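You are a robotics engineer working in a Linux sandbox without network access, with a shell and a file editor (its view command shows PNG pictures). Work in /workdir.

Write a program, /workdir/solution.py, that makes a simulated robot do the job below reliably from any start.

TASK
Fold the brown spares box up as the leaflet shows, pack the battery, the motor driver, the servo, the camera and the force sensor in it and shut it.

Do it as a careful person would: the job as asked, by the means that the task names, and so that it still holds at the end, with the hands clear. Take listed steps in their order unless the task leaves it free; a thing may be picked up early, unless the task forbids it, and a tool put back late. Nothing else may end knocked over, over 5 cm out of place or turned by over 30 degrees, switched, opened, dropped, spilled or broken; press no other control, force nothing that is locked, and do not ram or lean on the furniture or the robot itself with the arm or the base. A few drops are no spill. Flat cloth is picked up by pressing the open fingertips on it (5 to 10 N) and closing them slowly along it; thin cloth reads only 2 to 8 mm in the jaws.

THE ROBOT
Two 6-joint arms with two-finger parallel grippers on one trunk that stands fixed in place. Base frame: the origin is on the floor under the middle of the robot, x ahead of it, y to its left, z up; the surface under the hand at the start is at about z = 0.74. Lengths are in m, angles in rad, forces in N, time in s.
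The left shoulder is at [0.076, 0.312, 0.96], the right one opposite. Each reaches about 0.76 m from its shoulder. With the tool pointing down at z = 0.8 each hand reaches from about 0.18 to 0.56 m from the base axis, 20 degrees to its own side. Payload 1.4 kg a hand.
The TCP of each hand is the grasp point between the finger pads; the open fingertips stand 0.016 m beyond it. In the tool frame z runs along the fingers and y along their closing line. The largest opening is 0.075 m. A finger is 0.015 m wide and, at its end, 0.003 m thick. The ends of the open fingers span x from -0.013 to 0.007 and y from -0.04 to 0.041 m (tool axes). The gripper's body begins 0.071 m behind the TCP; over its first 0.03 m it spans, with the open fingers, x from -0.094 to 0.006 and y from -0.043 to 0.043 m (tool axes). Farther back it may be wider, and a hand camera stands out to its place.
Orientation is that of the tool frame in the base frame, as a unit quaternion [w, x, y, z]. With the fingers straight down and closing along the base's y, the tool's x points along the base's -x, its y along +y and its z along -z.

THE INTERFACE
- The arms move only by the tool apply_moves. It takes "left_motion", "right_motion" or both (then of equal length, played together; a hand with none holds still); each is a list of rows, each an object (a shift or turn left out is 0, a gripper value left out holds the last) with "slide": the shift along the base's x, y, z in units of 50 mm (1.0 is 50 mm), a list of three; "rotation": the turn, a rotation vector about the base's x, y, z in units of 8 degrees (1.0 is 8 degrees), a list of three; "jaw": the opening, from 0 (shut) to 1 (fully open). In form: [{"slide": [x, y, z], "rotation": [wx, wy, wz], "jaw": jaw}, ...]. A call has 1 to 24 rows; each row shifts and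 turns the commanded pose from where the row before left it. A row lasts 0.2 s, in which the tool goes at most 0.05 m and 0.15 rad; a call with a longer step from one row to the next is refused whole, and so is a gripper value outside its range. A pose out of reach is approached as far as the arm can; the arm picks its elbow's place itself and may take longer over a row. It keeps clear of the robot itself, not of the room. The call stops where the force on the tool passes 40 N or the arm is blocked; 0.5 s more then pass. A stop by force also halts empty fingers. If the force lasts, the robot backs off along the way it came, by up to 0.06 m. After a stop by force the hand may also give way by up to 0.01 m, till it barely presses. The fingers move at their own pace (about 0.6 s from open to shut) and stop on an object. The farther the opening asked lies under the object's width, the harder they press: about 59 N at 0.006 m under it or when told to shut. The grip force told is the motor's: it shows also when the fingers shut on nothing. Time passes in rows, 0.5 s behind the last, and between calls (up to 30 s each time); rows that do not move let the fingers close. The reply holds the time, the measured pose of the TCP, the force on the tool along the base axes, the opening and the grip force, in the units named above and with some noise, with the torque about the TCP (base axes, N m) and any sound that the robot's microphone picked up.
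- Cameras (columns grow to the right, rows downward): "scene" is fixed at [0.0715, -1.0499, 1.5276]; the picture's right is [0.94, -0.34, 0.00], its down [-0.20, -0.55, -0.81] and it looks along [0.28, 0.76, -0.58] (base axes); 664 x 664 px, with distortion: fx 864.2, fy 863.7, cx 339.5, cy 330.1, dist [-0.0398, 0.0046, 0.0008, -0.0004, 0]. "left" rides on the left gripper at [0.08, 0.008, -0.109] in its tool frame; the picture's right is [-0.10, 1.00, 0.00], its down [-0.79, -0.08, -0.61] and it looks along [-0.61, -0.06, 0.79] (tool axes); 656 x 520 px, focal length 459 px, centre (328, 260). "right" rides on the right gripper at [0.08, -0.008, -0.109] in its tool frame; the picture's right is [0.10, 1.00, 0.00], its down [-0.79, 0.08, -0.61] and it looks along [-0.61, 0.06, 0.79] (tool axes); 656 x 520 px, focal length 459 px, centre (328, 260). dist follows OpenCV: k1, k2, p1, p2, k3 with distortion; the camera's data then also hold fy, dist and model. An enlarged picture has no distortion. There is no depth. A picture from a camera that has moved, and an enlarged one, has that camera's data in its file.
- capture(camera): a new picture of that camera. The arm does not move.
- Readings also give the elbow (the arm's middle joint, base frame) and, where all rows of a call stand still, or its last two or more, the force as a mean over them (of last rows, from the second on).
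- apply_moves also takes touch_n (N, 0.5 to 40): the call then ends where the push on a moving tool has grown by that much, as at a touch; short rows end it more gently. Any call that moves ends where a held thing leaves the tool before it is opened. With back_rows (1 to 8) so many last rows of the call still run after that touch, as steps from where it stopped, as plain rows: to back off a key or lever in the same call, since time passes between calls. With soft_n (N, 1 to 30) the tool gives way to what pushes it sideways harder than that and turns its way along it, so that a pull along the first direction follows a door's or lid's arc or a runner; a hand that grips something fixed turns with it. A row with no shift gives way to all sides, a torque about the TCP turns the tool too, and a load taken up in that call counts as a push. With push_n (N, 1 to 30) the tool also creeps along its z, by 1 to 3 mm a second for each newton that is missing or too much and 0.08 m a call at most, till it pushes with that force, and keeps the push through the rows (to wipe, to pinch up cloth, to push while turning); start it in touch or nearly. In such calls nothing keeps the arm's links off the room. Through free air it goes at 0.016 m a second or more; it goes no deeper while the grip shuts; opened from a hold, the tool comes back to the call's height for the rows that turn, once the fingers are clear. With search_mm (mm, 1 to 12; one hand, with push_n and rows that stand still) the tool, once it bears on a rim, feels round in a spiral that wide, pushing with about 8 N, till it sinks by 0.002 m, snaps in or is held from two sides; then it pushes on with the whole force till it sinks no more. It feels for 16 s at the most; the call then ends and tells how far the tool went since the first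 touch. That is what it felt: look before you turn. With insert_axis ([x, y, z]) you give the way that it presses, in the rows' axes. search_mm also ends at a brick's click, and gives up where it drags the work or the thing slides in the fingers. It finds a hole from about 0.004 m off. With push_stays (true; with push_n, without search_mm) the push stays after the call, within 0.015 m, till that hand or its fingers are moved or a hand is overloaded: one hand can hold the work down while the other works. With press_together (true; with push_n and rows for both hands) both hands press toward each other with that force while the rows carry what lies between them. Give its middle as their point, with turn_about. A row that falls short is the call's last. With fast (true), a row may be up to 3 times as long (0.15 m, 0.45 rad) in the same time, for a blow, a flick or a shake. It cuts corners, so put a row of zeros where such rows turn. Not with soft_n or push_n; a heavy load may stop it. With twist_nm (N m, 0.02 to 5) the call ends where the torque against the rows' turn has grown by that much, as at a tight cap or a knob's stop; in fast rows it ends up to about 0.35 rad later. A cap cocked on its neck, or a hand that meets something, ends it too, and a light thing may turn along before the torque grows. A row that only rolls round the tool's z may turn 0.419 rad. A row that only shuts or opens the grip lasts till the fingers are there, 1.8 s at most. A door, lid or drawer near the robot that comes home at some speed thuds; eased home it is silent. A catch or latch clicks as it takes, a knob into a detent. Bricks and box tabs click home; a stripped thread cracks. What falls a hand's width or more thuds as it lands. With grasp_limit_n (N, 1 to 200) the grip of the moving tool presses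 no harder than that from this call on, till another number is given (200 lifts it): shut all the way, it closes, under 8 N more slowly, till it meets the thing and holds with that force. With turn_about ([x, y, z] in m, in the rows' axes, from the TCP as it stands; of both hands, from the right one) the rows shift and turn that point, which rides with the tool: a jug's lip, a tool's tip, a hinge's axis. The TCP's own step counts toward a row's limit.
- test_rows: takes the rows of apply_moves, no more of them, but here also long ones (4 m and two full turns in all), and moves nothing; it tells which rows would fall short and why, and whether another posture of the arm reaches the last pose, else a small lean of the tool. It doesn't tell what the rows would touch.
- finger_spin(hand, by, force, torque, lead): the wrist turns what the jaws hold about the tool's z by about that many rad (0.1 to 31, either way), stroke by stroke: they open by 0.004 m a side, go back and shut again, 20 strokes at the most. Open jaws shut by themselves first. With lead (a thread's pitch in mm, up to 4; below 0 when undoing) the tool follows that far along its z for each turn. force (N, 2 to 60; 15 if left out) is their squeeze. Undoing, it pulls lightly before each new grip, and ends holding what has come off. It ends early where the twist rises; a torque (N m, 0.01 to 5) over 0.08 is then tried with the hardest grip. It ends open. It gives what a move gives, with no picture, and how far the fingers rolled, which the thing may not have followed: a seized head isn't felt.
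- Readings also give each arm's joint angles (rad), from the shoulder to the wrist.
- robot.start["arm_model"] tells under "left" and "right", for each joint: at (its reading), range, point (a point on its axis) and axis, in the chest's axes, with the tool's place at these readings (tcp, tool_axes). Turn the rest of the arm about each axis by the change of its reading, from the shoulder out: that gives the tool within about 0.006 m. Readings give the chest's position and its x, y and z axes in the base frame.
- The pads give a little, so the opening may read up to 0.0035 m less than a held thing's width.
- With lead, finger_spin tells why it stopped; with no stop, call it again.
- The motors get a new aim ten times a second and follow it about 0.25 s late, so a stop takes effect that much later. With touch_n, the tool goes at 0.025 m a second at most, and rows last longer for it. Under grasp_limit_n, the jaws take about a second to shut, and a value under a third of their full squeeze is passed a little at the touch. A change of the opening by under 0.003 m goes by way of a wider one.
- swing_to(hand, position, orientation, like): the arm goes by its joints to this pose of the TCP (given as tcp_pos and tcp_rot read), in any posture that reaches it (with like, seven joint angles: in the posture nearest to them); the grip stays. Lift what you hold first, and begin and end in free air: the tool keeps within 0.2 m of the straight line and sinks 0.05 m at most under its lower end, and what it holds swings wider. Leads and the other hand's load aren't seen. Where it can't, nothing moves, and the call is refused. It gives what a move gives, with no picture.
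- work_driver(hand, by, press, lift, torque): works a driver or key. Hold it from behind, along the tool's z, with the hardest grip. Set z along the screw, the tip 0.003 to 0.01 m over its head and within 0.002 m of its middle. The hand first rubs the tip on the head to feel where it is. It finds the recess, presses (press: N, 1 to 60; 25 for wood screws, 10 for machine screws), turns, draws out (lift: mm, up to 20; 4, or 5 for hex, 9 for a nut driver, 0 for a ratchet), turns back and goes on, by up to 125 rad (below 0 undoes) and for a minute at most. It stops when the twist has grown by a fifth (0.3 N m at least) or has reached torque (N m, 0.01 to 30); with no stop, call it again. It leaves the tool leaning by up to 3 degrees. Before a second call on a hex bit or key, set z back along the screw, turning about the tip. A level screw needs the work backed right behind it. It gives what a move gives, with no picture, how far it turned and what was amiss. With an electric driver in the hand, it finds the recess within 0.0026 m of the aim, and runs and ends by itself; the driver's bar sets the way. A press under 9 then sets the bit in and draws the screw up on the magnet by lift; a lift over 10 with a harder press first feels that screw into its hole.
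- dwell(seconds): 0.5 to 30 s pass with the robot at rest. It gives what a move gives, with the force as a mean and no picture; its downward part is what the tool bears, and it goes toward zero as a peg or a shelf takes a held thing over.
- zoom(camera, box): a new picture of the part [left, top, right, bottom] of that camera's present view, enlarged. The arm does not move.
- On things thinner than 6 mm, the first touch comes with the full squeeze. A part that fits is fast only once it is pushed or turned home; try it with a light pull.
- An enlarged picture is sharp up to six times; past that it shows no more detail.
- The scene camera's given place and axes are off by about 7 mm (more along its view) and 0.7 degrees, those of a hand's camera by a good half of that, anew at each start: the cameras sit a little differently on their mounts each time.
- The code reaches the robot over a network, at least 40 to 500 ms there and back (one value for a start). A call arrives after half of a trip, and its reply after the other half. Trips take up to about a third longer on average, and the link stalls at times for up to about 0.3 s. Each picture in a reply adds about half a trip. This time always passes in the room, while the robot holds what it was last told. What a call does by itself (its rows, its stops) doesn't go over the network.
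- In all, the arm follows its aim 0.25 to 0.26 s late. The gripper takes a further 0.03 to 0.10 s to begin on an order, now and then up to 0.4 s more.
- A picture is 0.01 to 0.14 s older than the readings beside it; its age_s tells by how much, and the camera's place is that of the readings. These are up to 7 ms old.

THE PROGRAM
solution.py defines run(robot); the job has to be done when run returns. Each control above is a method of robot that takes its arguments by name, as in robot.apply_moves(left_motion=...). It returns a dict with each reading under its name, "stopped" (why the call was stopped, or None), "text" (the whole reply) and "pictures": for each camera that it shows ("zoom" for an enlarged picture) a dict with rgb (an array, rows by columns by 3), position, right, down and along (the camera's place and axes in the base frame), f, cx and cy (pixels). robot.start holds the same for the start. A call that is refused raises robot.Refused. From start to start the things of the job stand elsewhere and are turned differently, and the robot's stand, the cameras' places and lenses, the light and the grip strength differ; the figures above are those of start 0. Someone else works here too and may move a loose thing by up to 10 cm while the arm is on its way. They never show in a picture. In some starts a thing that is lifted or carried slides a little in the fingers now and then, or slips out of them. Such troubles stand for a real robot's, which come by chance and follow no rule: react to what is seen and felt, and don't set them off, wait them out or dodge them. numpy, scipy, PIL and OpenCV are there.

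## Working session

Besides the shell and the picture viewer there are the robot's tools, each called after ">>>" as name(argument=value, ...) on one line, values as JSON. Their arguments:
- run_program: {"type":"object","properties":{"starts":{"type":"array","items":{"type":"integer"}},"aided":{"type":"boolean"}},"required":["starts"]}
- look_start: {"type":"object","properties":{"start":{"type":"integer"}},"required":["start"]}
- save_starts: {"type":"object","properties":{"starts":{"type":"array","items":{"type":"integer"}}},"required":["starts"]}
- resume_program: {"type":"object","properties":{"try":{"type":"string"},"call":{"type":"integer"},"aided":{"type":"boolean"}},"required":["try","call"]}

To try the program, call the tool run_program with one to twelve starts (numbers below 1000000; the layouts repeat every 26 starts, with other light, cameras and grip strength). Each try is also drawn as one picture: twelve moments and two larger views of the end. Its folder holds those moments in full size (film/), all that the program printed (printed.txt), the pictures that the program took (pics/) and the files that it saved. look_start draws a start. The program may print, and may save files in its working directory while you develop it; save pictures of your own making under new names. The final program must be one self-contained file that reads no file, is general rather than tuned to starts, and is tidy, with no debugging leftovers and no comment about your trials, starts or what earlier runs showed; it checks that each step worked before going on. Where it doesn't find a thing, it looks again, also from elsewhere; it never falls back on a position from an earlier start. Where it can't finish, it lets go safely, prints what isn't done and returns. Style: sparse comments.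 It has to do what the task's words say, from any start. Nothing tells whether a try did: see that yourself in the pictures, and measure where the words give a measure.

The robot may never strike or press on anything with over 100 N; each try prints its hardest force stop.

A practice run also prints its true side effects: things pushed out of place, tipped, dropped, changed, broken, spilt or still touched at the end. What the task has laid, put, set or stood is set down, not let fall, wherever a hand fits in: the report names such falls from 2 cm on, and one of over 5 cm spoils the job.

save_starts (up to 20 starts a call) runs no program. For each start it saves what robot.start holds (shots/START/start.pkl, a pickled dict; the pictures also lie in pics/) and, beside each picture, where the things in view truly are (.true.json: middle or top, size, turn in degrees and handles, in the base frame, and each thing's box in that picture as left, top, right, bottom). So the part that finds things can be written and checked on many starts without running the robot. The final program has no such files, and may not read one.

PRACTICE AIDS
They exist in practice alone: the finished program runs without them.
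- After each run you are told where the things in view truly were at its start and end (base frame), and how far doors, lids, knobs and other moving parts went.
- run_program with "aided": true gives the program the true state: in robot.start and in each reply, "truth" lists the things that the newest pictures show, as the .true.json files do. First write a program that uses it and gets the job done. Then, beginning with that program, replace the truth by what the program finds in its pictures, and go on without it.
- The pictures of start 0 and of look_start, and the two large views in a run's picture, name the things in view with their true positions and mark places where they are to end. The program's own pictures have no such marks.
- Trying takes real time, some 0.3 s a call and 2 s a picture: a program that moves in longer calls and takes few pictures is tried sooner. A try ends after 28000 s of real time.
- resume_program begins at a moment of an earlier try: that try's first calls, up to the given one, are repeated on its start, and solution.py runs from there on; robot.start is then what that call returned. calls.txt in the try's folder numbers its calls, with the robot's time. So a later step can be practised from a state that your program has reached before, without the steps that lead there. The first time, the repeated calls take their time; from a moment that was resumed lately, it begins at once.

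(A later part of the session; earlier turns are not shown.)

>>> run_program(starts=[0,1,2,3,5,8,9,11], aided=true)

```text
start 0: the program ran to its end; ended at 291 s after 120 calls; force stops 0; side effects: none; picture: runs/077_start0/film.png
truly, at the start (base frame, m): brown spares box middle [0.412, -0.065, 0.741], turned 19.0 degrees; battery middle [0.443, 0.382, 0.749], turned -148.0 degrees; brown spares box inside top [0.411, -0.064, 0.743], turned 19.0 degrees; motor driver middle [0.536, 0.402, 0.749], turned 115.0 degrees; servo middle [0.472, -0.353, 0.75], turned 67.0 degrees; camera middle [0.286, -0.376, 0.75], turned 87.0 degrees; force sensor middle [0.426, 0.291, 0.749], turned -47.0 degrees; brown spares box left side middle [0.302, -0.102, 0.741], turned to 0.0 degrees (shut 90.0, open 0.0); brown spares box left front ear middle [0.338, -0.209, 0.741], turned to -0.0 degrees (shut 90.0, open 0.0); brown spares box left back ear middle [0.267, 0.002, 0.741], turned to 0.0 degrees (shut 90.0, open 0.0); brown spares box front wall middle [0.447, -0.17, 0.741], turned to -0.0 degrees (shut 90.0, open 0.0); brown spares box back wall middle [0.376, 0.04, 0.741], turned to -0.0 degrees (shut 90.0, open 0.0); brown spares box wall top middle [0.456, -0.196, 0.741], turned to -0.0 degrees (shut 90.0, open 0.0); brown spares box inner wall middle [0.464, -0.222, 0.741], turned to 0.0 degrees (shut 90.0, open 0.0); brown spares box right side middle [0.521, -0.028, 0.741], turned to 0.0 degrees (shut 90.0, open 0.0); brown spares box left lid wing middle [0.242, 0.109, 0.741], turned to 0.0 degrees (shut 90.0, open 0.0)
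truly, at the end (base frame, m): brown spares box middle [0.385, 0.013, 0.741], turned 8.0 degrees; battery middle [0.44, 0.465, 0.749], turned -180.0 degrees; motor driver middle [0.536, 0.402, 0.749], turned 115.0 degrees; servo middle [0.472, -0.353, 0.75], turned 67.0 degrees; camera middle [0.286, -0.376, 0.75], turned 87.0 degrees; force sensor middle [0.343, 0.465, 0.749], turned 40.0 degrees; brown spares box lid flap middle [0.341, 0.327, 0.742], turned to 0.2 degrees (shut 90.0, open 0.0); brown spares box lid middle [0.355, 0.227, 0.742], turned to -0.1 degrees (shut 90.0, open 0.0); brown spares box left lid wing middle [0.25, 0.216, 0.742], turned to 0.2 degrees (shut 90.0, open 0.0); brown spares box right lid wing middle [0.459, 0.245, 0.742], turned to 0.3 degrees (shut 90.0, open 0.0); brown spares box left front ear middle [0.296, -0.113, 0.761], turned to 0.0 degrees (shut 90.0, open 0.0); brown spares box inner wall middle [0.408, -0.15, 0.742], turned to 0.0 degrees (shut 90.0, open 0.0); brown spares box left back ear middle [0.265, 0.108, 0.761], turned to 0.2 degrees (shut 90.0, open 0.0); brown spares box back wall middle [0.369, 0.123, 0.742], turned to 0.1 degrees (shut 90.0, open 0.0); brown spares box wall top middle [0.404, -0.124, 0.742], turned to 0.0 degrees (shut 90.0, open 0.0); brown spares box front wall middle [0.4, -0.096, 0.742], turned to 0.1 degrees (shut 90.0, open 0.0)
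truly, parts that move: brown spares box left side turns from 90 (shut) to 0 (open) degrees: 0 at the start, 0 to 105.7 on the way, 54.3 at the end; brown spares box left front ear turns from 90 (shut) to 0 (open) degrees: -0 at the start, -0 to -0 on the way, 0 at the end; brown spares box left back ear turns from 90 (shut) to 0 (open) degrees: 0 at the start, 0 to 0.2 on the way, 0.2 at the end; brown spares box front wall turns from 90 (shut) to 0 (open) degrees: -0 at the start, -0 to 0.1 on the way, 0.1 at the end; brown spares box back wall turns from 90 (shut) to 0 (open) degrees: -0 at the start, -0 to 0.2 on the way, 0.1 at the end; brown spares box wall top turns from 90 (shut) to 0 (open) degrees: -0 at the start, -0 to -0 on the way, 0 at the end; brown spares box inner wall turns from 90 (shut) to 0 (open) degrees: 0 at the start, 0 to 0 on the way, 0 at the end; brown spares box right side turns from 90 (shut) to 0 (open) degrees: 0 at the start, 0 to 0.4 on the way, 0.3 at the end

start 1: the program ran to its end; ended at 336 s after 176 calls; force stops 0; side effects: none; picture: runs/077_start1/film.png
truly, at the start (base frame, m): brown spares box middle [0.545, 0.104, 0.741], turned 17.0 degrees; battery middle [0.515, 0.478, 0.749], turned -34.0 degrees; brown spares box inside top [0.545, 0.106, 0.743], turned 17.0 degrees; motor driver middle [0.658, 0.487, 0.749], turned -159.0 degrees; servo middle [0.411, -0.229, 0.75], turned -115.0 degrees; camera middle [0.488, -0.173, 0.75], turned -130.0 degrees; force sensor middle [0.635, 0.397, 0.749], turned 128.0 degrees; brown spares box lid flap middle [0.451, 0.407, 0.741], turned to 0.0 degrees (shut 90.0, open 0.0); brown spares box left lid wing middle [0.379, 0.282, 0.741], turned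 to 0.0 degrees (shut 90.0, open 0.0); brown spares box lid middle [0.481, 0.31, 0.741], turned to 0.0 degrees (shut 90.0, open 0.0)
truly, at the end (base frame, m): brown spares box middle [0.417, 0.075, 0.742], turned 7.0 degrees; battery middle [0.515, 0.478, 0.749], turned -34.0 degrees; brown spares box inside top [0.417, 0.077, 0.743], turned 7.0 degrees; motor driver middle [0.658, 0.487, 0.749], turned -159.0 degrees; servo middle [0.411, -0.229, 0.75], turned -115.0 degrees; camera middle [0.488, -0.173, 0.75], turned -130.0 degrees; force sensor middle [0.635, 0.397, 0.749], turned 128.0 degrees; brown spares box lid flap middle [0.38, 0.39, 0.742], turned to 0.2 degrees (shut 90.0, open 0.0); brown spares box left lid wing middle [0.286, 0.28, 0.742], turned to 0.3 degrees (shut 90.0, open 0.0); brown spares box lid middle [0.392, 0.29, 0.741], turned to 0.0 degrees (shut 90.0, open 0.0); brown spares box left back ear middle [0.306, 0.173, 0.764], turned to -0.5 degrees (shut 90.0, open 0.0); brown spares box right lid wing middle [0.496, 0.306, 0.742], turned to 0.2 degrees (shut 90.0, open 0.0); brown spares box back wall middle [0.404, 0.185, 0.742], turned to -0.0 degrees (shut 90.0, open 0.0); brown spares box right back ear middle [0.512, 0.197, 0.759], turned to 0.1 degrees (shut 90.0, open 0.0); brown spares box left side middle [0.319, 0.063, 0.765], turned to 72.4 degrees (shut 90.0, open 0.0); brown spares box inner wall middle [0.437, -0.089, 0.742], turned to -0.1 degrees (shut 90.0, open 0.0)
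truly, parts that move: brown spares box lid flap turns from 90 (shut) to 0 (open) degrees: 0 at the start, 0 to 0.3 on the way, 0.2 at the end; brown spares box left lid wing turns from 90 (shut) to 0 (open) degrees: 0 at the start, 0 to 0.4 on the way, 0.3 at the end; brown spares box lid turns from 90 (shut) to 0 (open) degrees: 0 at the start, -0.3 to 0 on the way, 0 at the end; brown spares box left back ear turns from 90 (shut) to 0 (open) degrees: 0 at the start, -7.2 to 0.1 on the way, -0.5 at the end; brown spares box back wall turns from 90 (shut) to 0 (open) degrees: -0 at the start, -0 to 0.3 on the way, -0 at the end; brown spares box left side turns from 90 (shut) to 0 (open) degrees: 0 at the start, 0 to 138.2 on the way, 72.4 at the end; brown spares box right lid wing turns from 90 (shut) to 0 (open) degrees: 0 at the start, 0 to 0.2 on the way, 0.2 at the end; brown spares box left front ear turns from 90 (shut) to 0 (open) degrees: -0 at the start, -7.2 to 0.1 on the way, -0.4 at the end

start 2: the program ran to its end; ended at 502 s after 199 calls; force stops 0; side effects: spares is still touched; picture: runs/077_start2/film.png
truly, at the start (base frame, m): brown spares box middle [0.471, -0.113, 0.741], turned -18.0 degrees; battery middle [0.364, 0.109, 0.749], turned -49.0 degrees; brown spares box inside top [0.471, -0.112, 0.743], turned -18.0 degrees; motor driver middle [0.625, 0.243, 0.749], turned 14.0 degrees; servo middle [0.374, -0.364, 0.75], turned -76.0 degrees; camera middle [0.563, -0.426, 0.75], turned 99.0 degrees; force sensor middle [0.663, 0.369, 0.749], turned 91.0 degrees; brown spares box left front ear middle [0.326, -0.184, 0.741], turned to -0.0 degrees (shut 90.0, open 0.0); brown spares box left side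 middle [0.361, -0.077, 0.741], turned to 0.0 degrees (shut 90.0, open 0.0); brown spares box front wall middle [0.436, -0.218, 0.741], turned to -0.0 degrees (shut 90.0, open 0.0); brown spares box wall top middle [0.428, -0.245, 0.741], turned to -0.0 degrees (shut 90.0, open 0.0); brown spares box inner wall middle [0.419, -0.27, 0.741], turned to 0.0 degrees (shut 90.0, open 0.0); brown spares box left back ear middle [0.395, 0.027, 0.741], turned to 0.0 degrees (shut 90.0, open 0.0); brown spares box back wall middle [0.505, -0.008, 0.741], turned to -0.0 degrees (shut 90.0, open 0.0); brown spares box right front ear middle [0.546, -0.256, 0.741], turned to -0.0 degrees (shut 90.0, open 0.0); brown spares box right side middle [0.581, -0.149, 0.741], turned to 0.0 degrees (shut 90.0, open 0.0)
truly, at the end (base frame, m): brown spares box middle [0.406, 0.022, 0.741], turned 3.0 degrees; battery middle [0.371, 0.459, 0.749], turned -30.0 degrees; brown spares box inside top [0.406, 0.023, 0.743], turned 3.0 degrees; motor driver middle [0.538, 0.437, 0.749], turned 2.0 degrees; servo middle [0.374, -0.364, 0.75], turned -76.0 degrees; camera middle [0.563, -0.426, 0.75], turned 99.0 degrees; force sensor middle [0.663, 0.369, 0.749], turned 91.0 degrees; brown spares box back wall middle [0.4, 0.132, 0.741], turned to 0.1 degrees (shut 90.0, open 0.0); brown spares box left back ear middle [0.33, 0.1, 0.772], turned to 90.8 degrees (shut 90.0, open 0.0); brown spares box right back ear middle [0.471, 0.108, 0.77], turned to 91.7 degrees (shut 90.0, open 0.0); brown spares box inner wall middle [0.414, -0.118, 0.787], turned to 56.2 degrees (shut 90.0, open 0.0); brown spares box left front ear middle [0.341, -0.068, 0.773], turned to 83.7 degrees (shut 90.0,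 open 0.0); brown spares box left side middle [0.308, 0.016, 0.765], turned to 74.2 degrees (shut 90.0, open 0.0); brown spares box right side middle [0.503, 0.027, 0.765], turned to 78.4 degrees (shut 90.0, open 0.0); brown spares box wall top middle [0.414, -0.112, 0.762], turned to 4.2 degrees (shut 90.0, open 0.0); brown spares box front wall middle [0.413, -0.087, 0.751], turned to 22.8 degrees (shut 90.0, open 0.0)
truly, parts that move: brown spares box left front ear turns from 90 (shut) to 0 (open) degrees: -0 at the start, -10.4 to 150.2 on the way, 83.7 at the end; brown spares box left side turns from 90 (shut) to 0 (open) degrees: 0 at the start, 0 to 139.9 on the way, 74.2 at the end; brown spares box front wall turns from 90 (shut) to 0 (open) degrees: -0 at the start, -0.3 to 51.7 on the way, 22.8 at the end; brown spares box wall top turns from 90 (shut) to 0 (open) degrees: -0 at the start, -1 to 14.5 on the way, 4.2 at the end; brown spares box inner wall turns from 90 (shut) to 0 (open) degrees: 0 at the start, -0.1 to 110 on the way, 56.2 at the end; brown spares box left back ear turns from 90 (shut) to 0 (open) degrees: 0 at the start, -10.4 to 172 on the way, 90.8 at the end; brown spares box back wall turns from 90 (shut) to 0 (open) degrees: -0 at the start, -0.6 to 0.3 on the way, 0.1 at the end; brown spares box right front ear turns from 90 (shut) to 0 (open) degrees: -0 at the start, -18.6 to 150.9 on the way, 78.6 at the end

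start 3: the program ran to its end; ended at 503 s after 190 calls; force stops 0; side effects: spares is still touched; spares back is still touched; picture: runs/077_start3/film.png
truly, at the start (base frame, m): brown spares box middle [0.538, -0.122, 0.741], turned 37.0 degrees; battery middle [0.425, 0.28, 0.749], turned 21.0 degrees; brown spares box inside top [0.537, -0.12, 0.743], turned 37.0 degrees; motor driver middle [0.615, 0.308, 0.749], turned 154.0 degrees; servo middle [0.366, -0.368, 0.75], turned -116.0 degrees; camera middle [0.355, -0.26, 0.75], turned -77.0 degrees; force sensor middle [0.669, 0.179, 0.749], turned 52.0 degrees; brown spares box left back ear middle [0.38, -0.104, 0.741], turned to 0.0 degrees (shut 90.0, open 0.0); brown spares box left side middle [0.446, -0.192, 0.741], turned to 0.0 degrees (shut 90.0, open 0.0); brown spares box left lid wing middle [0.321, -0.011, 0.741], turned to 0.0 degrees (shut 90.0, open 0.0); brown spares box back wall middle [0.471, -0.033, 0.741], turned to -0.0 degrees (shut 90.0, open 0.0); brown spares box left front ear middle [0.514, -0.281, 0.741], turned to -0.0 degrees (shut 90.0, open 0.0); brown spares box lid middle [0.408, 0.051, 0.741], turned to 0.0 degrees (shut 90.0, open 0.0); brown spares box front wall middle [0.605, -0.21, 0.741], turned to -0.0 degrees (shut 90.0, open 0.0); brown spares box wall top middle [0.622, -0.232, 0.741], turned to -0.0 degrees (shut 90.0, open 0.0); brown spares box inner wall middle [0.638, -0.253, 0.741], turned to 0.0 degrees (shut 90.0, open 0.0)
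truly, at the end (base frame, m): brown spares box middle [0.388, 0.031, 0.741], turned 5.0 degrees; brown spares box inside top [0.388, 0.033, 0.743], turned 5.0 degrees; motor driver middle [0.615, 0.308, 0.749], turned 154.0 degrees; servo middle [0.366, -0.368, 0.75], turned -116.0 degrees; camera middle [0.355, -0.26, 0.75], turned -77.0 degrees; force sensor middle [0.669, 0.179, 0.749], turned 52.0 degrees; brown spares box inner wall middle [0.403, -0.132, 0.75], turned to 21.0 degrees (shut 90.0, open 0.0); brown spares box back wall middle [0.379, 0.141, 0.741], turned to 0.1 degrees (shut 90.0, open 0.0); brown spares box wall top middle [0.4, -0.107, 0.742], turned to 0.5 degrees (shut 90.0, open 0.0); brown spares box left back ear middle [0.311, 0.107, 0.771], turned to 91.0 degrees (shut 90.0, open 0.0); brown spares box right back ear middle [0.45, 0.12, 0.77], turned to 90.2 degrees (shut 90.0, open 0.0); brown spares box front wall middle [0.398, -0.079, 0.742], turned to 0.1 degrees (shut 90.0, open 0.0); brown spares box left side middle [0.292, 0.023, 0.765], turned to 77.5 degrees (shut 90.0, open 0.0); brown spares box right side middle [0.484, 0.039, 0.765], turned to 79.6 degrees (shut 90.0, open 0.0); brown spares box left front ear middle [0.328, -0.062, 0.771], turned to 81.2 degrees (shut 90.0, open 0.0); brown spares box lid middle [0.369, 0.246, 0.742], turned to -0.1 degrees (shut 90.0, open 0.0)
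truly, parts that move: brown spares box left back ear turns from 90 (shut) to 0 (open) degrees: 0 at the start, -8.9 to 172 on the way, 91 at the end; brown spares box left side turns from 90 (shut) to 0 (open) degrees: 0 at the start, 0 to 139 on the way, 77.5 at the end; brown spares box left lid wing turns from 90 (shut) to 0 (open) degrees: 0 at the start, 0 to 0.5 on the way, 0.3 at the end; brown spares box back wall turns from 90 (shut) to 0 (open) degrees: -0 at the start, -0.4 to 0.3 on the way, 0.1 at the end; brown spares box left front ear turns from 90 (shut) to 0 (open) degrees: -0 at the start, -8.9 to 147.3 on the way, 81.2 at the end; brown spares box lid turns from 90 (shut) to 0 (open) degrees: 0 at the start, -0.3 to 0.1 on the way, -0.1 at the end; brown spares box front wall turns from 90 (shut) to 0 (open) degrees: -0 at the start, -0.4 to 0.6 on the way, 0.1 at the end; brown spares box wall top turns from 90 (shut) to 0 (open) degrees: -0 at the start, -1.5 to 6.4 on the way, 0.5 at the end

start 5: the program ran to its end; ended at 503 s after 174 calls; force stops 0; side effects: spares is still touched; spares inner is still touched; spares back is still touched; picture: runs/077_start5/film.png
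truly, at the start (base frame, m): brown spares box middle [0.417, 0.04, 0.741], turned -167.0 degrees; battery middle [0.638, 0.213, 0.749], turned -47.0 degrees; brown spares box inside top [0.417, 0.038, 0.743], turned -167.0 degrees; motor driver middle [0.53, 0.43, 0.749], turned 95.0 degrees; servo middle [0.284, -0.336, 0.75], turned 121.0 degrees; camera middle [0.278, -0.207, 0.75], turned 38.0 degrees; force sensor middle [0.37, 0.374, 0.749], turned -64.0 degrees; brown spares box right side middle [0.304, 0.014, 0.741], turned to 0.0 degrees (shut 90.0, open 0.0); brown spares box right back ear middle [0.328, -0.093, 0.741], turned to 0.0 degrees (shut 90.0, open 0.0); brown spares box right front ear middle [0.279, 0.124, 0.741], turned to -0.0 degrees (shut 90.0, open 0.0); brown spares box back wall middle [0.441, -0.068, 0.741], turned to -0.0 degrees (shut 90.0, open 0.0); brown spares box right lid wing middle [0.362, -0.197, 0.741], turned to 0.0 degrees (shut 90.0, open 0.0); brown spares box lid middle [0.465, -0.171, 0.741], turned to 0.0 degrees (shut 90.0, open 0.0); brown spares box front wall middle [0.392, 0.148, 0.741], turned to -0.0 degrees (shut 90.0, open 0.0); brown spares box wall top middle [0.386, 0.175, 0.741], turned to -0.0 degrees (shut 90.0, open 0.0); brown spares box inner wall middle [0.38, 0.201, 0.741], turned to 0.0 degrees (shut 90.0, open 0.0)
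truly, at the end (base frame, m): brown spares box middle [0.391, 0.065, 0.741], turned -172.0 degrees; battery middle [0.638, 0.213, 0.749], turned -47.0 degrees; brown spares box inside top [0.391, 0.064, 0.743], turned -172.0 degrees; motor driver middle [0.53, 0.43, 0.749], turned 95.0 degrees; servo middle [0.284, -0.336, 0.75], turned 121.0 degrees; camera middle [0.505, -0.331, 0.75], turned 0.0 degrees; brown spares box inner wall middle [0.374, 0.193, 0.765], turned to 106.2 degrees (shut 90.0, open 0.0); brown spares box front wall middle [0.377, 0.175, 0.742], turned to 2.0 degrees (shut 90.0, open 0.0); brown spares box wall top middle [0.373, 0.202, 0.744], turned to 13.8 degrees (shut 90.0, open 0.0); brown spares box back wall middle [0.406, -0.044, 0.741], turned to 0.1 degrees (shut 90.0, open 0.0); brown spares box right front ear middle [0.312, 0.144, 0.771], turned to 80.2 degrees (shut 90.0, open 0.0); brown spares box left back ear middle [0.468, -0.007, 0.768], turned to 92.3 degrees (shut 90.0, open 0.0); brown spares box right back ear middle [0.333, -0.026, 0.77], turned to 91.6 degrees (shut 90.0, open 0.0); brown spares box left front ear middle [0.444, 0.161, 0.768], turned to 79.8 degrees (shut 90.0, open 0.0); brown spares box left side middle [0.484, 0.078, 0.766], turned to 84.5 degrees (shut 90.0, open 0.0); brown spares box right side middle [0.296, 0.053, 0.765], turned to 78.7 degrees (shut 90.0, open 0.0)
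truly, parts that move: brown spares box right side turns from 90 (shut) to 0 (open) degrees: 0 at the start, 0 to 143.1 on the way, 78.7 at the end; brown spares box right back ear turns from 90 (shut) to 0 (open) degrees: 0 at the start, -18 to 172.1 on the way, 91.6 at the end; brown spares box right front ear turns from 90 (shut) to 0 (open) degrees: -0 at the start, -18 to 145.6 on the way, 80.2 at the end; brown spares box back wall turns from 90 (shut) to 0 (open) degrees: -0 at the start, -0.4 to 0.2 on the way, 0.1 at the end; brown spares box right lid wing turns from 90 (shut) to 0 (open) degrees: 0 at the start, 0 to 0.3 on the way, 0.3 at the end; brown spares box lid turns from 90 (shut) to 0 (open) degrees: 0 at the start, -0.1 to 0.4 on the way, 0.3 at the end; brown spares box front wall turns from 90 (shut) to 0 (open) degrees: -0 at the start, -0.2 to 7.1 on the way, 2 at the end; brown spares box wall top turns from 90 (shut) to 0 (open) degrees: -0 at the start, -1.4 to 13.9 on the way, 13.8 at the end

start 8: the program ran to its end; ended at 501 s after 175 calls; force stops 0; side effects: spares is still touched; spares right side is still touched; picture: runs/077_start8/film.png
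truly, at the start (base frame, m): brown spares box middle [0.458, 0.011, 0.741], turned 12.0 degrees; battery middle [0.361, 0.413, 0.749], turned 129.0 degrees; brown spares box inside top [0.458, 0.013, 0.743], turned 12.0 degrees; motor driver middle [0.624, 0.203, 0.749], turned 121.0 degrees; servo middle [0.35, -0.261, 0.75], turned 132.0 degrees; camera middle [0.512, -0.279, 0.75], turned -151.0 degrees; force sensor middle [0.483, 0.374, 0.749], turned -61.0 degrees; brown spares box left front ear middle [0.368, -0.123, 0.741], turned to -0.0 degrees (shut 90.0, open 0.0); brown spares box left side middle [0.345, -0.013, 0.741], turned to 0.0 degrees (shut 90.0, open 0.0); brown spares box left back ear middle [0.322, 0.095, 0.741], turned to 0.0 degrees (shut 90.0, open 0.0); brown spares box left lid wing middle [0.31, 0.204, 0.741], turned to 0.0 degrees (shut 90.0, open 0.0); brown spares box front wall middle [0.481, -0.097, 0.741], turned to -0.0 degrees (shut 90.0, open 0.0); brown spares box wall top middle [0.487, -0.124, 0.741], turned to -0.0 degrees (shut 90.0, open 0.0); brown spares box inner wall middle [0.492, -0.15, 0.741], turned to 0.0 degrees (shut 90.0, open 0.0); brown spares box back wall middle [0.435, 0.119, 0.741], turned to -0.0 degrees (shut 90.0, open 0.0); brown spares box lid middle [0.413, 0.223, 0.741], turned to 0.0 degrees (shut 90.0, open 0.0)
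truly, at the end (base frame, m): brown spares box middle [0.369, 0.023, 0.741], turned -2.0 degrees; battery middle [0.356, 0.464, 0.749], turned 179.0 degrees; brown spares box inside top [0.369, 0.025, 0.743], turned -2.0 degrees; motor driver middle [0.624, 0.203, 0.749], turned 121.0 degrees; servo middle [0.35, -0.261, 0.75], turned 132.0 degrees; camera middle [0.512, -0.279, 0.75], turned -151.0 degrees; force sensor middle [0.537, 0.383, 0.749], turned 153.0 degrees; brown spares box right side middle [0.465, 0.019, 0.765], turned to 79.1 degrees (shut 90.0, open 0.0); brown spares box right front ear middle [0.46, -0.093, 0.765], turned to 0.4 degrees (shut 90.0, open 0.0); brown spares box back wall middle [0.373, 0.134, 0.741], turned to 0.2 degrees (shut 90.0, open 0.0); brown spares box left side middle [0.271, 0.027, 0.765], turned to 75.5 degrees (shut 90.0, open 0.0); brown spares box left back ear middle [0.274, 0.137, 0.764], turned to -3.1 degrees (shut 90.0, open 0.0); brown spares box front wall middle [0.364, -0.088, 0.742], turned to 0.1 degrees (shut 90.0, open 0.0); brown spares box wall top middle [0.363, -0.115, 0.742], turned to -0.0 degrees (shut 90.0, open 0.0); brown spares box right back ear middle [0.468, 0.129, 0.765], turned to 1.1 degrees (shut 90.0, open 0.0); brown spares box inner wall middle [0.362, -0.142, 0.742], turned to -0.1 degrees (shut 90.0, open 0.0)
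truly, parts that move: brown spares box left front ear turns from 90 (shut) to 0 (open) degrees: -0 at the start, -16 to 0.1 on the way, -3.2 at the end; brown spares box left side turns from 90 (shut) to 0 (open) degrees: 0 at the start, 0 to 142.2 on the way, 75.5 at the end; brown spares box left back ear turns from 90 (shut) to 0 (open) degrees: 0 at the start, -15.9 to 0.4 on the way, -3.1 at the end; brown spares box left lid wing turns from 90 (shut) to 0 (open) degrees: 0 at the start, 0 to 0.3 on the way, 0.2 at the end; brown spares box front wall turns from 90 (shut) to 0 (open) degrees: -0 at the start, -0 to 0.6 on the way, 0.1 at the end; brown spares box wall top turns from 90 (shut) to 0 (open) degrees: -0 at the start, -0 to -0 on the way, -0 at the end; brown spares box inner wall turns from 90 (shut) to 0 (open) degrees: 0 at the start, -0.1 to 0 on the way, -0.1 at the end; brown spares box back wall turns from 90 (shut) to 0 (open) degrees: -0 at the start, -0 to 0.3 on the way, 0.2 at the end

start 9: the program ran to its end; ended at 504 s after 176 calls; force stops 1, the hardest at 40 N; side effects: none; picture: runs/077_start9/film.png
truly, at the start (base frame, m): brown spares box middle [0.382, 0.043, 0.741], turned 6.0 degrees; brown spares box inside top [0.381, 0.045, 0.743], turned 6.0 degrees; motor driver middle [0.209, 0.203, 0.749], turned 73.0 degrees; servo middle [0.228, -0.105, 0.75], turned -87.0 degrees; camera middle [0.234, -0.226, 0.75], turned 179.0 degrees; force sensor middle [0.52, 0.401, 0.749], turned -164.0 degrees; brown spares box left side middle [0.267, 0.03, 0.741], turned to 0.0 degrees (shut 90.0, open 0.0); brown spares box left front ear middle [0.279, -0.081, 0.741], turned to -0.0 degrees (shut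 90.0, open 0.0); brown spares box left back ear middle [0.254, 0.14, 0.741], turned to 0.0 degrees (shut 90.0, open 0.0); brown spares box front wall middle [0.394, -0.067, 0.741], turned to -0.0 degrees (shut 90.0, open 0.0); brown spares box wall top middle [0.397, -0.094, 0.741], turned to -0.0 degrees (shut 90.0, open 0.0); brown spares box back wall middle [0.369, 0.154, 0.741], turned to -0.0 degrees (shut 90.0, open 0.0); brown spares box lid middle [0.357, 0.258, 0.741], turned to 0.0 degrees (shut 90.0, open 0.0); brown spares box inner wall middle [0.4, -0.121, 0.741], turned to 0.0 degrees (shut 90.0, open 0.0); brown spares box left lid wing middle [0.252, 0.25, 0.741], turned to 0.0 degrees (shut 90.0, open 0.0); brown spares box lid flap middle [0.346, 0.359, 0.741], turned to 0.0 degrees (shut 90.0, open 0.0)
truly, at the end (base frame, m): brown spares box middle [0.367, 0.046, 0.742], turned 3.0 degrees; brown spares box inside top [0.367, 0.048, 0.743], turned 3.0 degrees; motor driver middle [0.362, 0.497, 0.749], turned 29.0 degrees; servo middle [0.453, -0.223, 0.75], turned -179.0 degrees; camera middle [0.234, -0.226, 0.75], turned 179.0 degrees; force sensor middle [0.52, 0.401, 0.749], turned -164.0 degrees; brown spares box inner wall middle [0.375, -0.118, 0.747], turned to 14.3 degrees (shut 90.0, open 0.0); brown spares box wall top middle [0.374, -0.092, 0.742], turned to -0.7 degrees (shut 90.0, open 0.0); brown spares box right back ear middle [0.432, 0.132, 0.769], turned to 92.2 degrees (shut 90.0, open 0.0); brown spares box left back ear middle [0.292, 0.126, 0.772], turned to 91.1 degrees (shut 90.0, open 0.0); brown spares box back wall middle [0.362, 0.157, 0.741], turned to 0.0 degrees (shut 90.0, open 0.0); brown spares box front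 wall middle [0.372, -0.064, 0.742], turned to -0.0 degrees (shut 90.0, open 0.0); brown spares box right side middle [0.462, 0.051, 0.765], turned to 80.9 degrees (shut 90.0, open 0.0); brown spares box left front ear middle [0.302, -0.045, 0.772], turned to 80.1 degrees (shut 90.0, open 0.0); brown spares box left side middle [0.27, 0.042, 0.765], turned to 75.4 degrees (shut 90.0, open 0.0); brown spares box right front ear middle [0.438, -0.038, 0.77], turned to 81.4 degrees (shut 90.0, open 0.0)
truly, parts that move: brown spares box left side turns from 90 (shut) to 0 (open) degrees: 0 at the start, 0 to 134.5 on the way, 75.4 at the end; brown spares box left front ear turns from 90 (shut) to 0 (open) degrees: -0 at the start, -0.8 to 148.1 on the way, 80.1 at the end; brown spares box left back ear turns from 90 (shut) to 0 (open) degrees: 0 at the start, -0.8 to 172 on the way, 91.1 at the end; brown spares box front wall turns from 90 (shut) to 0 (open) degrees: -0 at the start, -0.2 to 0.9 on the way, -0 at the end; brown spares box wall top turns from 90 (shut) to 0 (open) degrees: -0 at the start, -0.7 to 5.2 on the way, -0.7 at the end; brown spares box back wall turns from 90 (shut) to 0 (open) degrees: -0 at the start, -0.5 to 0.2 on the way, 0 at the end; brown spares box lid turns from 90 (shut) to 0 (open) degrees: 0 at the start, -0.1 to 0.1 on the way, 0 at the end; brown spares box inner wall turns from 90 (shut) to 0 (open) degrees: 0 at the start, -0.1 to 38.2 on the way, 14.3 at the end

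start 11: the program ran to its end; ended at 501 s after 165 calls; force stops 0; side effects: spares is still touched; spares inner is still touched; picture: runs/077_start11/film.png
truly, at the start (base frame, m): brown spares box middle [0.404, 0.109, 0.741], turned -8.0 degrees; battery middle [0.535, 0.482, 0.749], turned -136.0 degrees; brown spares box inside top [0.404, 0.111, 0.743], turned -8.0 degrees; motor driver middle [0.654, 0.443, 0.749], turned 128.0 degrees; servo middle [0.401, -0.208, 0.75], turned 82.0 degrees; camera middle [0.492, -0.148, 0.75], turned 75.0 degrees; force sensor middle [0.388, 0.479, 0.749], turned -84.0 degrees; brown spares box left front ear middle [0.274, 0.014, 0.741], turned to -0.0 degrees (shut 90.0, open 0.0); brown spares box inner wall middle [0.381, -0.054, 0.741], turned to 0.0 degrees (shut 90.0, open 0.0); brown spares box wall top middle [0.384, -0.027, 0.741], turned to -0.0 degrees (shut 90.0, open 0.0); brown spares box front wall middle [0.388, 0.0, 0.741], turned to -0.0 degrees (shut 90.0, open 0.0); brown spares box left side middle [0.289, 0.126, 0.741], turned to 0.0 degrees (shut 90.0, open 0.0); brown spares box right front ear middle [0.502, -0.018, 0.741], turned to -0.0 degrees (shut 90.0, open 0.0); brown spares box left back ear middle [0.305, 0.235, 0.741], turned to 0.0 degrees (shut 90.0, open 0.0); brown spares box right side middle [0.518, 0.093, 0.741], turned to 0.0 degrees (shut 90.0, open 0.0); brown spares box lid flap middle [0.448, 0.424, 0.741], turned to 0.0 degrees (shut 90.0, open 0.0)
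truly, at the end (base frame, m): brown spares box middle [0.381, 0.076, 0.741], turned 2.0 degrees; brown spares box inside top [0.381, 0.077, 0.743], turned 2.0 degrees; motor driver middle [0.654, 0.443, 0.749], turned 128.0 degrees; servo middle [0.401, -0.208, 0.75], turned 82.0 degrees; camera middle [0.505, -0.183, 0.75], turned -89.0 degrees; force sensor middle [0.388, 0.479, 0.749], turned -84.0 degrees; brown spares box inner wall middle [0.386, -0.053, 0.764], turned to 107.7 degrees (shut 90.0, open 0.0); brown spares box front wall middle [0.385, -0.035, 0.742], turned to 1.2 degrees (shut 90.0, open 0.0); brown spares box wall top middle [0.386, -0.062, 0.743], turned to 13.4 degrees (shut 90.0, open 0.0); brown spares box left front ear middle [0.313, -0.015, 0.773], turned to 79.9 degrees (shut 90.0, open 0.0); brown spares box back wall middle [0.378, 0.186, 0.741], turned to 0.1 degrees (shut 90.0, open 0.0); brown spares box right back ear middle [0.448, 0.16, 0.77], turned to 92.3 degrees (shut 90.0, open 0.0); brown spares box left back ear middle [0.306, 0.155, 0.772], turned to 92.6 degrees (shut 90.0, open 0.0); brown spares box right front ear middle [0.452, -0.01, 0.77], turned to 80.2 degrees (shut 90.0, open 0.0); brown spares box right side middle [0.477, 0.079, 0.765], turned to 79.7 degrees (shut 90.0, open 0.0); brown spares box left side middle [0.283, 0.072, 0.765], turned to 73.1 degrees (shut 90.0, open 0.0)
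truly, parts that move: brown spares box left front ear turns from 90 (shut) to 0 (open) degrees: -0 at the start, -3.2 to 146 on the way, 79.9 at the end; brown spares box inner wall turns from 90 (shut) to 0 (open) degrees: 0 at the start, -0.1 to 107.7 on the way, 107.7 at the end; brown spares box wall top turns from 90 (shut) to 0 (open) degrees: -0 at the start, -1 to 13.4 on the way, 13.4 at the end; brown spares box front wall turns from 90 (shut) to 0 (open) degrees: -0 at the start, -0.7 to 6 on the way, 1.2 at the end; brown spares box left side turns from 90 (shut) to 0 (open) degrees: 0 at the start, 0 to 136.1 on the way, 73.1 at the end; brown spares box right front ear turns from 90 (shut) to 0 (open) degrees: -0 at the start, -11.4 to 147.2 on the way, 80.2 at the end; brown spares box left back ear turns from 90 (shut) to 0 (open) degrees: 0 at the start, -3.2 to 172 on the way, 92.6 at the end; brown spares box right side turns from 90 (shut) to 0 (open) degrees: 0 at the start, 0 to 140.2 on the way, 79.7 at the end
```

```bash
cd /workdir; cat > qq <<'E'
#!/bin/bash
# qq RUN : compact Q log
awk '/^#[0-9]+ t/{t=$2} /^Q (pry|sweep)/{printf "\n%s %s", t, substr($0,3)} /^Q (roll|mid|over|press|rest)/{if($2=="roll"||$2=="rest") printf " | %s %s %s", $2,$3,($2=="rest"?$4:""); else printf " | %s%s %s %s %s %s", substr($2,1,1),$3,$4,$7,$9,$10} /^(STOPPED|REACH|Stopped)/{printf "\n%s", substr($0,1,70)} /^hold/{printf " {%s %s}", $4,$7} END{print ""}' runs/$1/log.txt
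E
chmod +x qq; for s in 0 1 8 9; do echo == $s; ./qq 077_start$s; done
```

```text
== 0

t113 pry left side left 30 36 0 | roll a=42  | rest 15 a=16 {0.040 75}
t140 sweep left side right 15 -18 | m55 a=42 F4,-4 d2,-3 box0 | o142 a=78 F11,6 d23,-6 box-2 | p22 a=78 F9,6 d20,-15 box-2 | rest 45 a=42 {0.029 None}
t160 sweep left side right 45 -18 | m52 a=48 F2,-1 d-5,1 box0 | o144 a=78 F10,4 d23,-7 box-1 | p16 a=78 F9,5 d21,-13 box-1 | rest 45 a=43 {0.029 None}
t181 sweep left side right 45 -18 | m52 a=50 F1,-1 d-7,1 box0 | o146 a=78 F9,3 d23,-6 box0 | p10 a=78 F9,4 d22,-10 box-1 | rest 46 a=44 {0.029 None}
t201 sweep left side right 46 -18 | m53 a=51 F1,-1 d-7,-0 box0 | o148 a=81 F11,3 d23,-5 box0 | p22 a=77 F10,4 d22,-17 box0 | rest 48 a=46 {0.028 None}
t222 sweep left side right 48 -18 | m55 a=53 F-2,-1 d-6,2 box0 | o150 a=78 F10,5 d24,-6 box0 | p16 a=78 F7,4 d23,-14 box0 | rest 49 a=47 {0.027 None}
t242 sweep left side right 49 -18 | m56 a=52 F-2,-3 d-5,1 box0 | o152 a=80 F12,4 d25,-7 box0 | p10 a=78 F8,4 d24,-11 box-1 | rest 51 a=48 {0.025 None}
t262 sweep left side right 51 -18 | m51 a=52 F4,1 d-8,2 box0 | o154 a=106 F8,7 d19,-3 box0 | p22 a=78 F9,8 d24,-17 box0 | rest 58 a=54
Stopped, as the left side would not stay up. Not done: fold the tray, 
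== 1

t94 pry left side left 30 36 0 | roll a=42  | rest 13 a=13 {0.044 75}
t163 sweep left side right 13 -4 | m54 a=42 F3,-5 d0,-1 box-2 | o142 a=91 F8,4 d18,1 box-4 | p10 a=93 F6,5 d16,-3 box-4 | rest 48 a=49 {0.038 None}
t182 sweep left side right 48 -4 | m55 a=63 F2,-1 d-8,2 box0 | o144 a=126 F6,5 d8,3 box0 | p16 a=138 F5,10 d3,-2 box0 | rest 77 a=73
t209 pry right side left 30 36 0 | roll a=42  | rest 15 a=15 {0.047 75}
t239 sweep right side left 15 -18 | m55 a=47 F-3,-2 d1,-3 box0 | o142 a=80 F1,2 d26,-8 box0 | p16 a=78 F9,4 d21,-19 box-2 | rest 40 a=42 {0.046 None}
t275 sweep right side left 40 -18 | m53 a=60 F1,-2 d-8,-4 box0 | o142 a=84 F11,3 d26,-6 box0 | p22 a=77 F11,6 d18,-25 box-4 | rest 44 a=46
STOPPED an arm fell short
STOPPED an arm fell short
STOPPED an arm fell short
STOPPED an arm fell short
STOPPED an arm fell short
Stopped, as an arm fell short. Not done: fold the tray, fold the lid, 
== 8

t153 pry left side left 30 36 0 | roll a=5  | rest 8 a=8
t172 pry left side left 22 36 7 | roll a=50  | rest 22 a=21 {0.041 75}
t203 sweep left side right 22 -18 | m55 a=47 F2,-2 d1,-2 box0 | o142 a=96 F9,5 d20,-3 box-1 | p10 a=100 F8,8 d19,-6 box-1 | rest 56 a=54 {0.038 75}
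t244 sweep left side right 56 -4 | m56 a=60 F4,1 d-7,3 box0 | o144 a=127 F6,4 d8,1 box0 | p22 a=142 F8,16 d2,-5 box0 | rest 76 a=76
t286 pry right side right 30 36 0 | roll a=0  | rest 2 a=0
t323 pry right side right 22 36 0 | roll a=0  | rest 0 a=0
t350 pry right side left 34 36 0 | roll a=42  | rest 14 a=16 {0.039 75}
t379 sweep right side right 14 -18 | m54 a=46 F2,-3 d2,-5 box0 | o142 a=80 F6,2 d27,-6 box0 | p16 a=79 F10,4 d22,-20 box-1 | rest 40 a=43 {0.042 None}
t402 sweep right side right 40 -18 | m54 a=63 F-3,-1 d-10,-3 box-0 | o142 a=80 F10,1 d27,-6 box-0 | p10 a=79 F8,2 d25,-12 box-0 | rest 43 a=44 {0.042 None}
t424 sweep right side right 43 -18 | m56 a=63 F-4,-1 d-9,-2 box0 | o142 a=79 F5,3 d26,-8 box0 | p22 a=77 F11,7 d19,-25 box-2 | rest 42 a=44 {0.049 None}
t447 sweep right side right 42 -18 | m55 a=62 F-3,-0 d-11,-6 box0 | o142 a=77 F11,1 d26,-10 box0 | p16 a=75 F6,2 d20,-23 box-1 | rest 43 a=44 {0.046 None}
t469 sweep right side right 43 -18 | m56 a=62 F-1,-2 d-9,-5 box0 | o142 a=78 F12,1 d26,-8 box0 | p10 a=78 F8,1 d24,-14 box0 | rest 43 a=45 {0.048 None}
t492 sweep right side right 43 -18 | m56 a=63 F-1,-0 d-10,-3 box0 | o142 a=79 F9,3 d26,-8 box0
== 9

t92 pry left side left 30 36 0 | roll a=41  | rest 13 a=14 {0.039 75}
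t120 sweep left side right 13 -4 | m54 a=45 F6,-4 d0,-2 box0 | o142 a=110 F7,6 d13,2 box-1 | p10 a=130 F4,6 d6,-2 box-1 | rest 72 a=68 {0.039 None}
t142 sweep left side right 72 -4 | o144 a=127 F6,4 d5,1 box0 | p10 a=134 F6,6 d2,-2 box0 | rest 78 a=75
t178 pry right side left 30 36 0 | roll a=43  | rest 15 a=16 {0.040 75}
t208 sweep right side right 15 -4 | m55 a=48 F10,-4 d-1,-4 box0 | o142 a=91 F7,4 d20,1 box0 | p10 a=93 F7,6 d18,-5 box0 | rest 49 a=50 {0.043 None}
t229 sweep right side right 49 -4 | m56 a=61 F-0,-2 d-11,-3 box0 | o144 a=92 F8,3 d20,-1 box0 | p10 a=94 F4,6 d18,-6 box0 | rest 52 a=53 {0.042 None}
t250 sweep right side right 52 -4 | m52 a=57 F5,-0 d-11,-3 box0 | o146 a=93 F9,3 d20,1 box0 | p22 a=134 F6,16 d7,-15 box0 | rest 69 a=71 {0.041 None}
t272 sweep right side right 69 -4 | o148 a=53 F10,12 d46,12 box0
STOPPED stopped in row 5 (left hand): the force on the tool passed its {0.038 0}
t310 sweep right side right 33 -4 | m53 a=68 F4,-1 d-15,-3 box0 | o148 a=119 F5,5 d12,3 box0 | p16 a=140 F3,16 d4,-5 box0 | rest 72 a=74 {0.039 None}
t334 sweep right side right 72 -4 | o150 a=137 F5,10 d5,4 box0 | p10 a=142 F1,13 d1,1 box-1 | rest 80 a=80 {0.155 75} {0.124 None} {0.119 75} {0.130 None}
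t487 pry inner wall right 30 36 0 | roll a=-0/5/38  | rest 13 a=-0/-1/14 {0.042 75}
```

```bash
cd /workdir && for s in 2 3 5 11; do echo == $s; ./qq 077_start$s | sed 's/ F[-0-9,]*//g; s/ box-\?[0-9]*//g'; done; W=170 ./sl 077_start1 1 9999 | tail -42 | head -24; grep -a -A4 "^Q pry" runs/077_start8/log.txt | grep "^Q [bpr]"
```

```text
== 2

t113 pry left side left 30 36 0 | roll a=9  | rest 9 a=10
t130 pry left side left 22 36 9 | roll a=53  | rest 20 a=22 {0.046 75}
t184 sweep left side right 23 -4 | m56 a=47 d1,-1 | o142 a=94 d18,1 | p16 a=105 d14,-5 | rest 57 a=54 {0.043 None}
t205 sweep left side right 57 -4 | o144 a=129 d6,1 | p16 a=140 d1,-3 | rest 78 a=74
t232 pry right side left 30 36 0 | roll a=41  | rest 6 a=12 {0.042 75}
t260 sweep right side left 16 -4 | m56 a=40 d6,-5 | o142 a=92 d20,-0 | p16 a=134 d7,-13 | rest 69 a=69 {0.044 75}
t294 sweep right side right 69 -4 | o144 a=127 d9,-2 | p22 a=143 d-1,-12 | rest 77 a=78 {0.039 None} {0.120 75} {0.114 75} {0.133 None}
t432 pry inner wall right 30 36 0 | roll a=-0/7/37  | rest 11 a=-0/-1/12 {0.041 75}
t453 sweep front wall right 9 -4 | m56 a=6/10/30 d5,-1
REACH the hands cannot both reach the blank {0.039 0}
== 3

t117 pry left side left 30 36 0 | roll a=46  | rest 15 a=16 {0.041 75}
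t156 sweep left side right 15 -18 | m55 a=47 d2,-2 | o142 a=86 d23,-5 | p22 a=79 d22,-16 | rest 44 a=43 {0.045 75}
t195 sweep left side right 44 -4 | m51 a=58 d-5,2 | o142 a=126 d8,2 | p16 a=139 d4,-3 | rest 78 a=74 {0.039 None}
t217 sweep left side right 78 -4 | o144 a=132 d5,1 | p10 a=137 d3,-1 | rest 81 a=77
t252 pry right side right 30 36 0 | roll a=0  | rest -0 a=0
t273 pry right side left 22 36 0 | roll a=19  | rest 16 a=19 {0.040 0}
t302 sweep right side right 17 -4 | m52 a=45 d-2,-5 | o142 a=94 d20,1 | p16 a=137 d3,-10 | rest 71 a=72 {0.041 None}
t323 sweep right side right 71 -4 | o144 a=135 d6,-1 | p16 a=142 d-1,-8 | rest 79 a=79 {0.152 75} {0.118 None} {0.117 75} {0.127 None}
t466 pry inner wall right 30 36 0 | roll a=-0/6/37  | rest 10 a=-0/-2/12
t484 pry inner wall right 22 36 10 | roll a=-0/6/50  | rest 21 a=-0/0/21 {0.049 75}
== 5

t95 pry right side left 30 36 0 | roll a=43  | rest 16 a=16 {0.042 75}
t128 sweep right side right 16 -18 | m51 a=41 d1,-3 | o142 a=78 d25,-7 | p16 a=78 d23,-16
STOPPED an arm fell short {0.043 75}
t188 sweep right side right 44 -4 | m50 a=54 d-7,1 | o142 a=92 d21,-2 | p10 a=92 d21,-6 | rest 53 a=51 {0.040 None}
t209 sweep right side right 53 -4 | m53 a=58 d-8,3 | o144 a=116 d13,1 | p10 a=132 d9,-4 | rest 74 a=71 {0.039 None}
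t232 sweep right side right 74 -4 | o146 a=130 d7,-0 | p22 a=143 d2,-7 | rest 79 a=80
t270 pry left side left 30 36 0 | roll a=42  | rest 15 a=16 {0.064 75}
t299 sweep left side left 15 -4 | m55 a=46 d5,-5 | o142 a=117 d14,1 | p22 a=143 d-1,-10 | rest 75 a=76 {0.056 None}
t321 sweep left side left 75 -4 | o144 a=138 d3,0 | p22 a=149 d-6,-8 | rest 82 a=84 {0.138 75} {0.062 None} {0.101 75} {0.048 None}
t473 pry inner wall left 30 36 0 | roll a=-0/6/37  | rest 11 a=-0/-1/13 {0.042 75}
t494 sweep front wall left 10 -4 | m56 a=7/10/31 d4,-0
== 11

t121 pry left side left 30 36 0 | roll a=46  | rest 17 a=18 {0.042 75}
t156 sweep left side right 17 -4 | m52 a=44 d-0,-1 | o142 a=95 d17,-0 | p10 a=96 d16,-4 | rest 51 a=52 {0.038 75}
t219 sweep left side right 51 -4 | m51 a=60 d-8,3 | o144 a=112 d14,0 | p16 a=136 d6,-6 | rest 77 a=73
t255 pry right side left 30 36 0 | roll a=43  | rest 17 a=17 {0.047 75}
t290 sweep right side left 17 -4 | m52 a=42 d3,-5 | o142 a=93 d23,-1 | p16 a=135 d7,-10 | rest 71 a=72 {0.041 None}
t312 sweep right side left 71 -4 | o144 a=132 d9,-1 | p16 a=140 d2,-7 | rest 79 a=79 {0.146 75} {0.113 None} {0.100 75} {0.155 None}
t466 pry inner wall right 30 36 0 | roll a=-0/6/38  | rest 12 a=-1/-1/13 {0.041 75}
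t491 sweep front wall right 10 -4 | m52 a=6/9/31 d3,-0
STOPPED an arm fell short
   !! 151 ['right hand out of reach, approached as far as the arm can: row 2 (row 2: the arm would meet the other arm; short by 0.006 m and 0.0 rad)']
#151 t304 l 87,44,130 d 0,0,0 F 1,-0,1 w75.1 r -28,-56,44 d 0,0,0 F 0,-0,1 w74.7 |
   !! 152 ['right hand out of reach, approached as far as the arm can: row 2 (row 2: the arm would meet the other arm; short by 0.005 m and 0.0 rad)']
#152 t304 l 87,44,129 d 0,0,0 F 1,-1,0 w75.1 r -29,-56,45 d 0,0,0 F 1,-0,-2 w74.7 |
   !! 153 ['right hand out of reach, approached as far as the arm can: row 2 (row 2: the arm would meet the other arm; short by 0.006 m and 0.0 rad)']
#153 t306 l 87,45,129 d 0,0,0 F 1,-0,1 w75.1 r -28,-56,45 d 0,0,0 F -0,-0,-2 w74.7 |
#154 t306 l 87,45,129 d 0,0,0 F 0,-1,0 w75.1 |
#155 t307 r -28,-56,45 d 0,0,0 F 0,-0,-1 w74.7 |
   !! 156 ['right hand out of reach, approached as far as the arm can: row 1 (row 1: the arm would meet the other arm; short by 0.009 m and 0.0 rad)']
#156 t308 r -28,-56,45 d 0,0,0 F 1,-0,-2 w74.7 |
STOPPED an arm fell short
   !! 157 ['row 3 (left hand): the arm was blocked (arm near the other arm)
#157 t309 l 87,45,129 d 0,0,0 F 0,-1,1 w75.1 r -28,-56,45 d 0,0,0 F 1,1,0 w74.7 |
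   !! 158 ['right hand out of reach, approached as far as the arm can: row 2 (row 2: the arm would meet the other arm; short by 0.006 m and 0.0 rad)']
#158 t310 l 87,45,129 d 0,0,0 F 0,-1,1 w75.1 r -28,-56,45 d 0,0,0 F 1,1,-0 w74.7 |
   !! 159 ['right hand out of reach, approached as far as the arm can: row 2 (row 2: the arm would meet the other arm; short by 0.005 m and 0.0 rad)']
#159 t311 l 87,45,129 d 0,0,0 F 1,-1,1 w75.1 r -28,-56,45 d 0,0,0 F 2,3,-1 w74.7 |
#160 t312 l 87,45,129 d 0,0,0 F 1,-0,-0 w75.1 |
#161 t313 r -28,-56,45 d -0,0,0 F 2,1,-1 w74.7 |
   !! 162 ['right hand out of reach, approached as far as the arm can: row 1 (row 1: the arm would meet the other arm; short by 0.009 m and 0.0 rad)']
#162 t314 r -29,-56,45 d 0,0,0 F 3,3,-1 w74.7 |
STOPPED an arm fell short
   !! 163 ['row 3 (left hand): the arm was blocked (arm near the other arm)
Q pry left side left 30 36 0
Q bite a=0 r-2 w61 F2,25 toe51,-2 d4,-1 box0
Q roll a=5 r38 w35 F7,11 toe31,24 d9,-2 box-1
Q pry left side left 22 36 7
Q bite a=8 r-2 w61 F3,19 toe50,-2 d4,-1 box0
Q roll a=50 r38 w40 F5,14 toe35,30 d10,1 box-1
Q pry right side right 30 36 0
Q bite a=0 r-3 w59 F-2,18 toe46,-6 d1,-4 box0
Q roll a=0 r37 w36 F5,8 toe27,21 d3,-5 box-5
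Q pry right side right 22 36 0
Q bite a=0 r-3 w60 F3,19 toe47,-5 d1,-4 box0
Q roll a=0 r37 w36 F6,7 toe27,21 d4,-5 box-6
Q pry right side left 34 36 0
Q bite a=1 r-3 w66 F3,23 toe47,-7 d-2,-5 box0
Q roll a=42 r37 w40 F3,16 toe27,25 d4,-4 box-7
```

```bash
cd /workdir && n=$(grep -a -n "sweep right side right 69" runs/077_start9/log.txt | cut -d: -f1); W=140 ./sl 077_start9 $((n-6)) $((n+9)); W=140 ./sl 077_start2 1 9999 | grep -av "^  File\|^    \|^Trace" | tail -26
```

```text
#97 t266 r 84,-50,77 d -8,-2,-2 F 5,1,-1 w74.8 | box 376,42,6 rs=71
  #98 fit 149/159 box 381,44,7.7 rs=69~1(71) rfe=1~1(1) rbe=-1~4
Q rest 69 a=71 r-2 w75 F5,-1 toe21,72 d-8,-2 box0
hold right 5182 0.041 6 -19 None
#99 t272 r 79,-50,67 d -7,-2,-0 F -5,-1,1 w74.8 |
  #100 fit 155/172 box 383,43,7.5 rbe=-1~4
Q sweep right side right 69 -4
#101 t275 r 84,-50,36 d 6,2,3 F -0,-2,4 w53.3 | rs=51
Q land a=51 r-3 w53 F-0,4 toe25,36 d6,3 box0
#102 t279 r 51,-50,22 d 46,9,12 F 10,1,12 w24.6 | rs=53
Q over 148 a=53 r7 w25 F10,12 toe18,34 d46,12 box0
   !! 103 ['row 5 (left hand):  passed its limit at 40 N
#103 t280 r 113,-44,13 d 0,0,0 F 2,-0,2 w23.4 | box 366,42,2 rs=12
STOPPED row 5 (left hand):  passed its limit at 40 N
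#104 t283 l -32,60,80 d 0,0,-2 F 1,-2,-3 w75.1 r 113,-44,80 d -15,-5,-5 F 4,2,-0 w35.4 | rs=34
#105 t284 l -32,60,80 d 0,0,-2 F 0,-2,-2 w75.1 |
#178 t458 r -14,-133,38 d 1,-5,-1 F 2,-4,-0 w66.0 | fw=6 wt=10 iw=30
Q mid 56 a=6/10/30 r-3 w66 F4,-0 toe85,34 d5,-1 box0
#179 t462 r -14,-103,37 d 1,-3,1 F -4,-4,2 w24.1 | box 425,25,4 fw=1 wt=14 iw=110
#180 t464 r -14,-127,36 d 1,-4,3 F 0,-1,2 w2.2 | wt=10 iw=95
#181 t467 r -14,-103,78 d 1,-5,4 F 4,-3,2 w2.2 | box 424,25,4 fw=52 wt=5 iw=48
#182 t470 r -14,-101,101 d 1,0,-2 F 0,-1,-1 w75.0 | fw=24 iw=56
  #183 fit 145/184 box 431,20,3.4 fw=23~1(24) wt=22~6(4) iw=38~6(56)
#184 t474 r -67,-129,98 d -1,2,1 F 3,1,-1 w75.0 |
  #185 fit 182/236 box 429,22,3.1 wt=21~5(4) iw=38~5(56)
REACH the hands cannot both reach the blank
#186 t477 l 2,42,43 d 0,0,-2 F 0,0,-1 w74.7 |
#188 t483 l -0,60,43 d 1,0,-0 F -1,0,-1 w74.7 |
  #189 fit 122/145 box 429,21,3.4 wt=21~5(4) iw=38~5
#190 t486 l 0,60,3 d -0,0,-1 F 2,-1,8 w74.6 |
#191 t487 l -25,59,3 d 9,-1,-1 F 4,0,12 w74.7 | box 413,22,3
#192 t488 l -9,61,3 d 3,-0,-1 F 4,0,12 w74.7 | box 407,22,3
#193 t491 l -0,60,93 d 1,0,-2 F -1,0,-1 w74.7 | box 406,22,3
  #194 fit 199/228 box 410,18,3.2 wt=20~4 iw=38~5(56)
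hold right 489 0.039 4 23 0
#195 t495 l 0,42,43 d -1,1,-1 F 3,-2,-2 w0.0 |
  #196 fit 155/176 box 413,19,3.3 wt=21~5(4) iw=38~5
#197 t498 l 0,42,3 d -3,1,-3 F -3,4,19 w0.0 |
#198 t501 r -69,-127,99 d 0,-0,0 F 0,1,1 w75.0 |
  #199 fit 402/510 box 410,20,3.1 wt=19~3(4) iw=41~3(56)
SystemError: time cap
```

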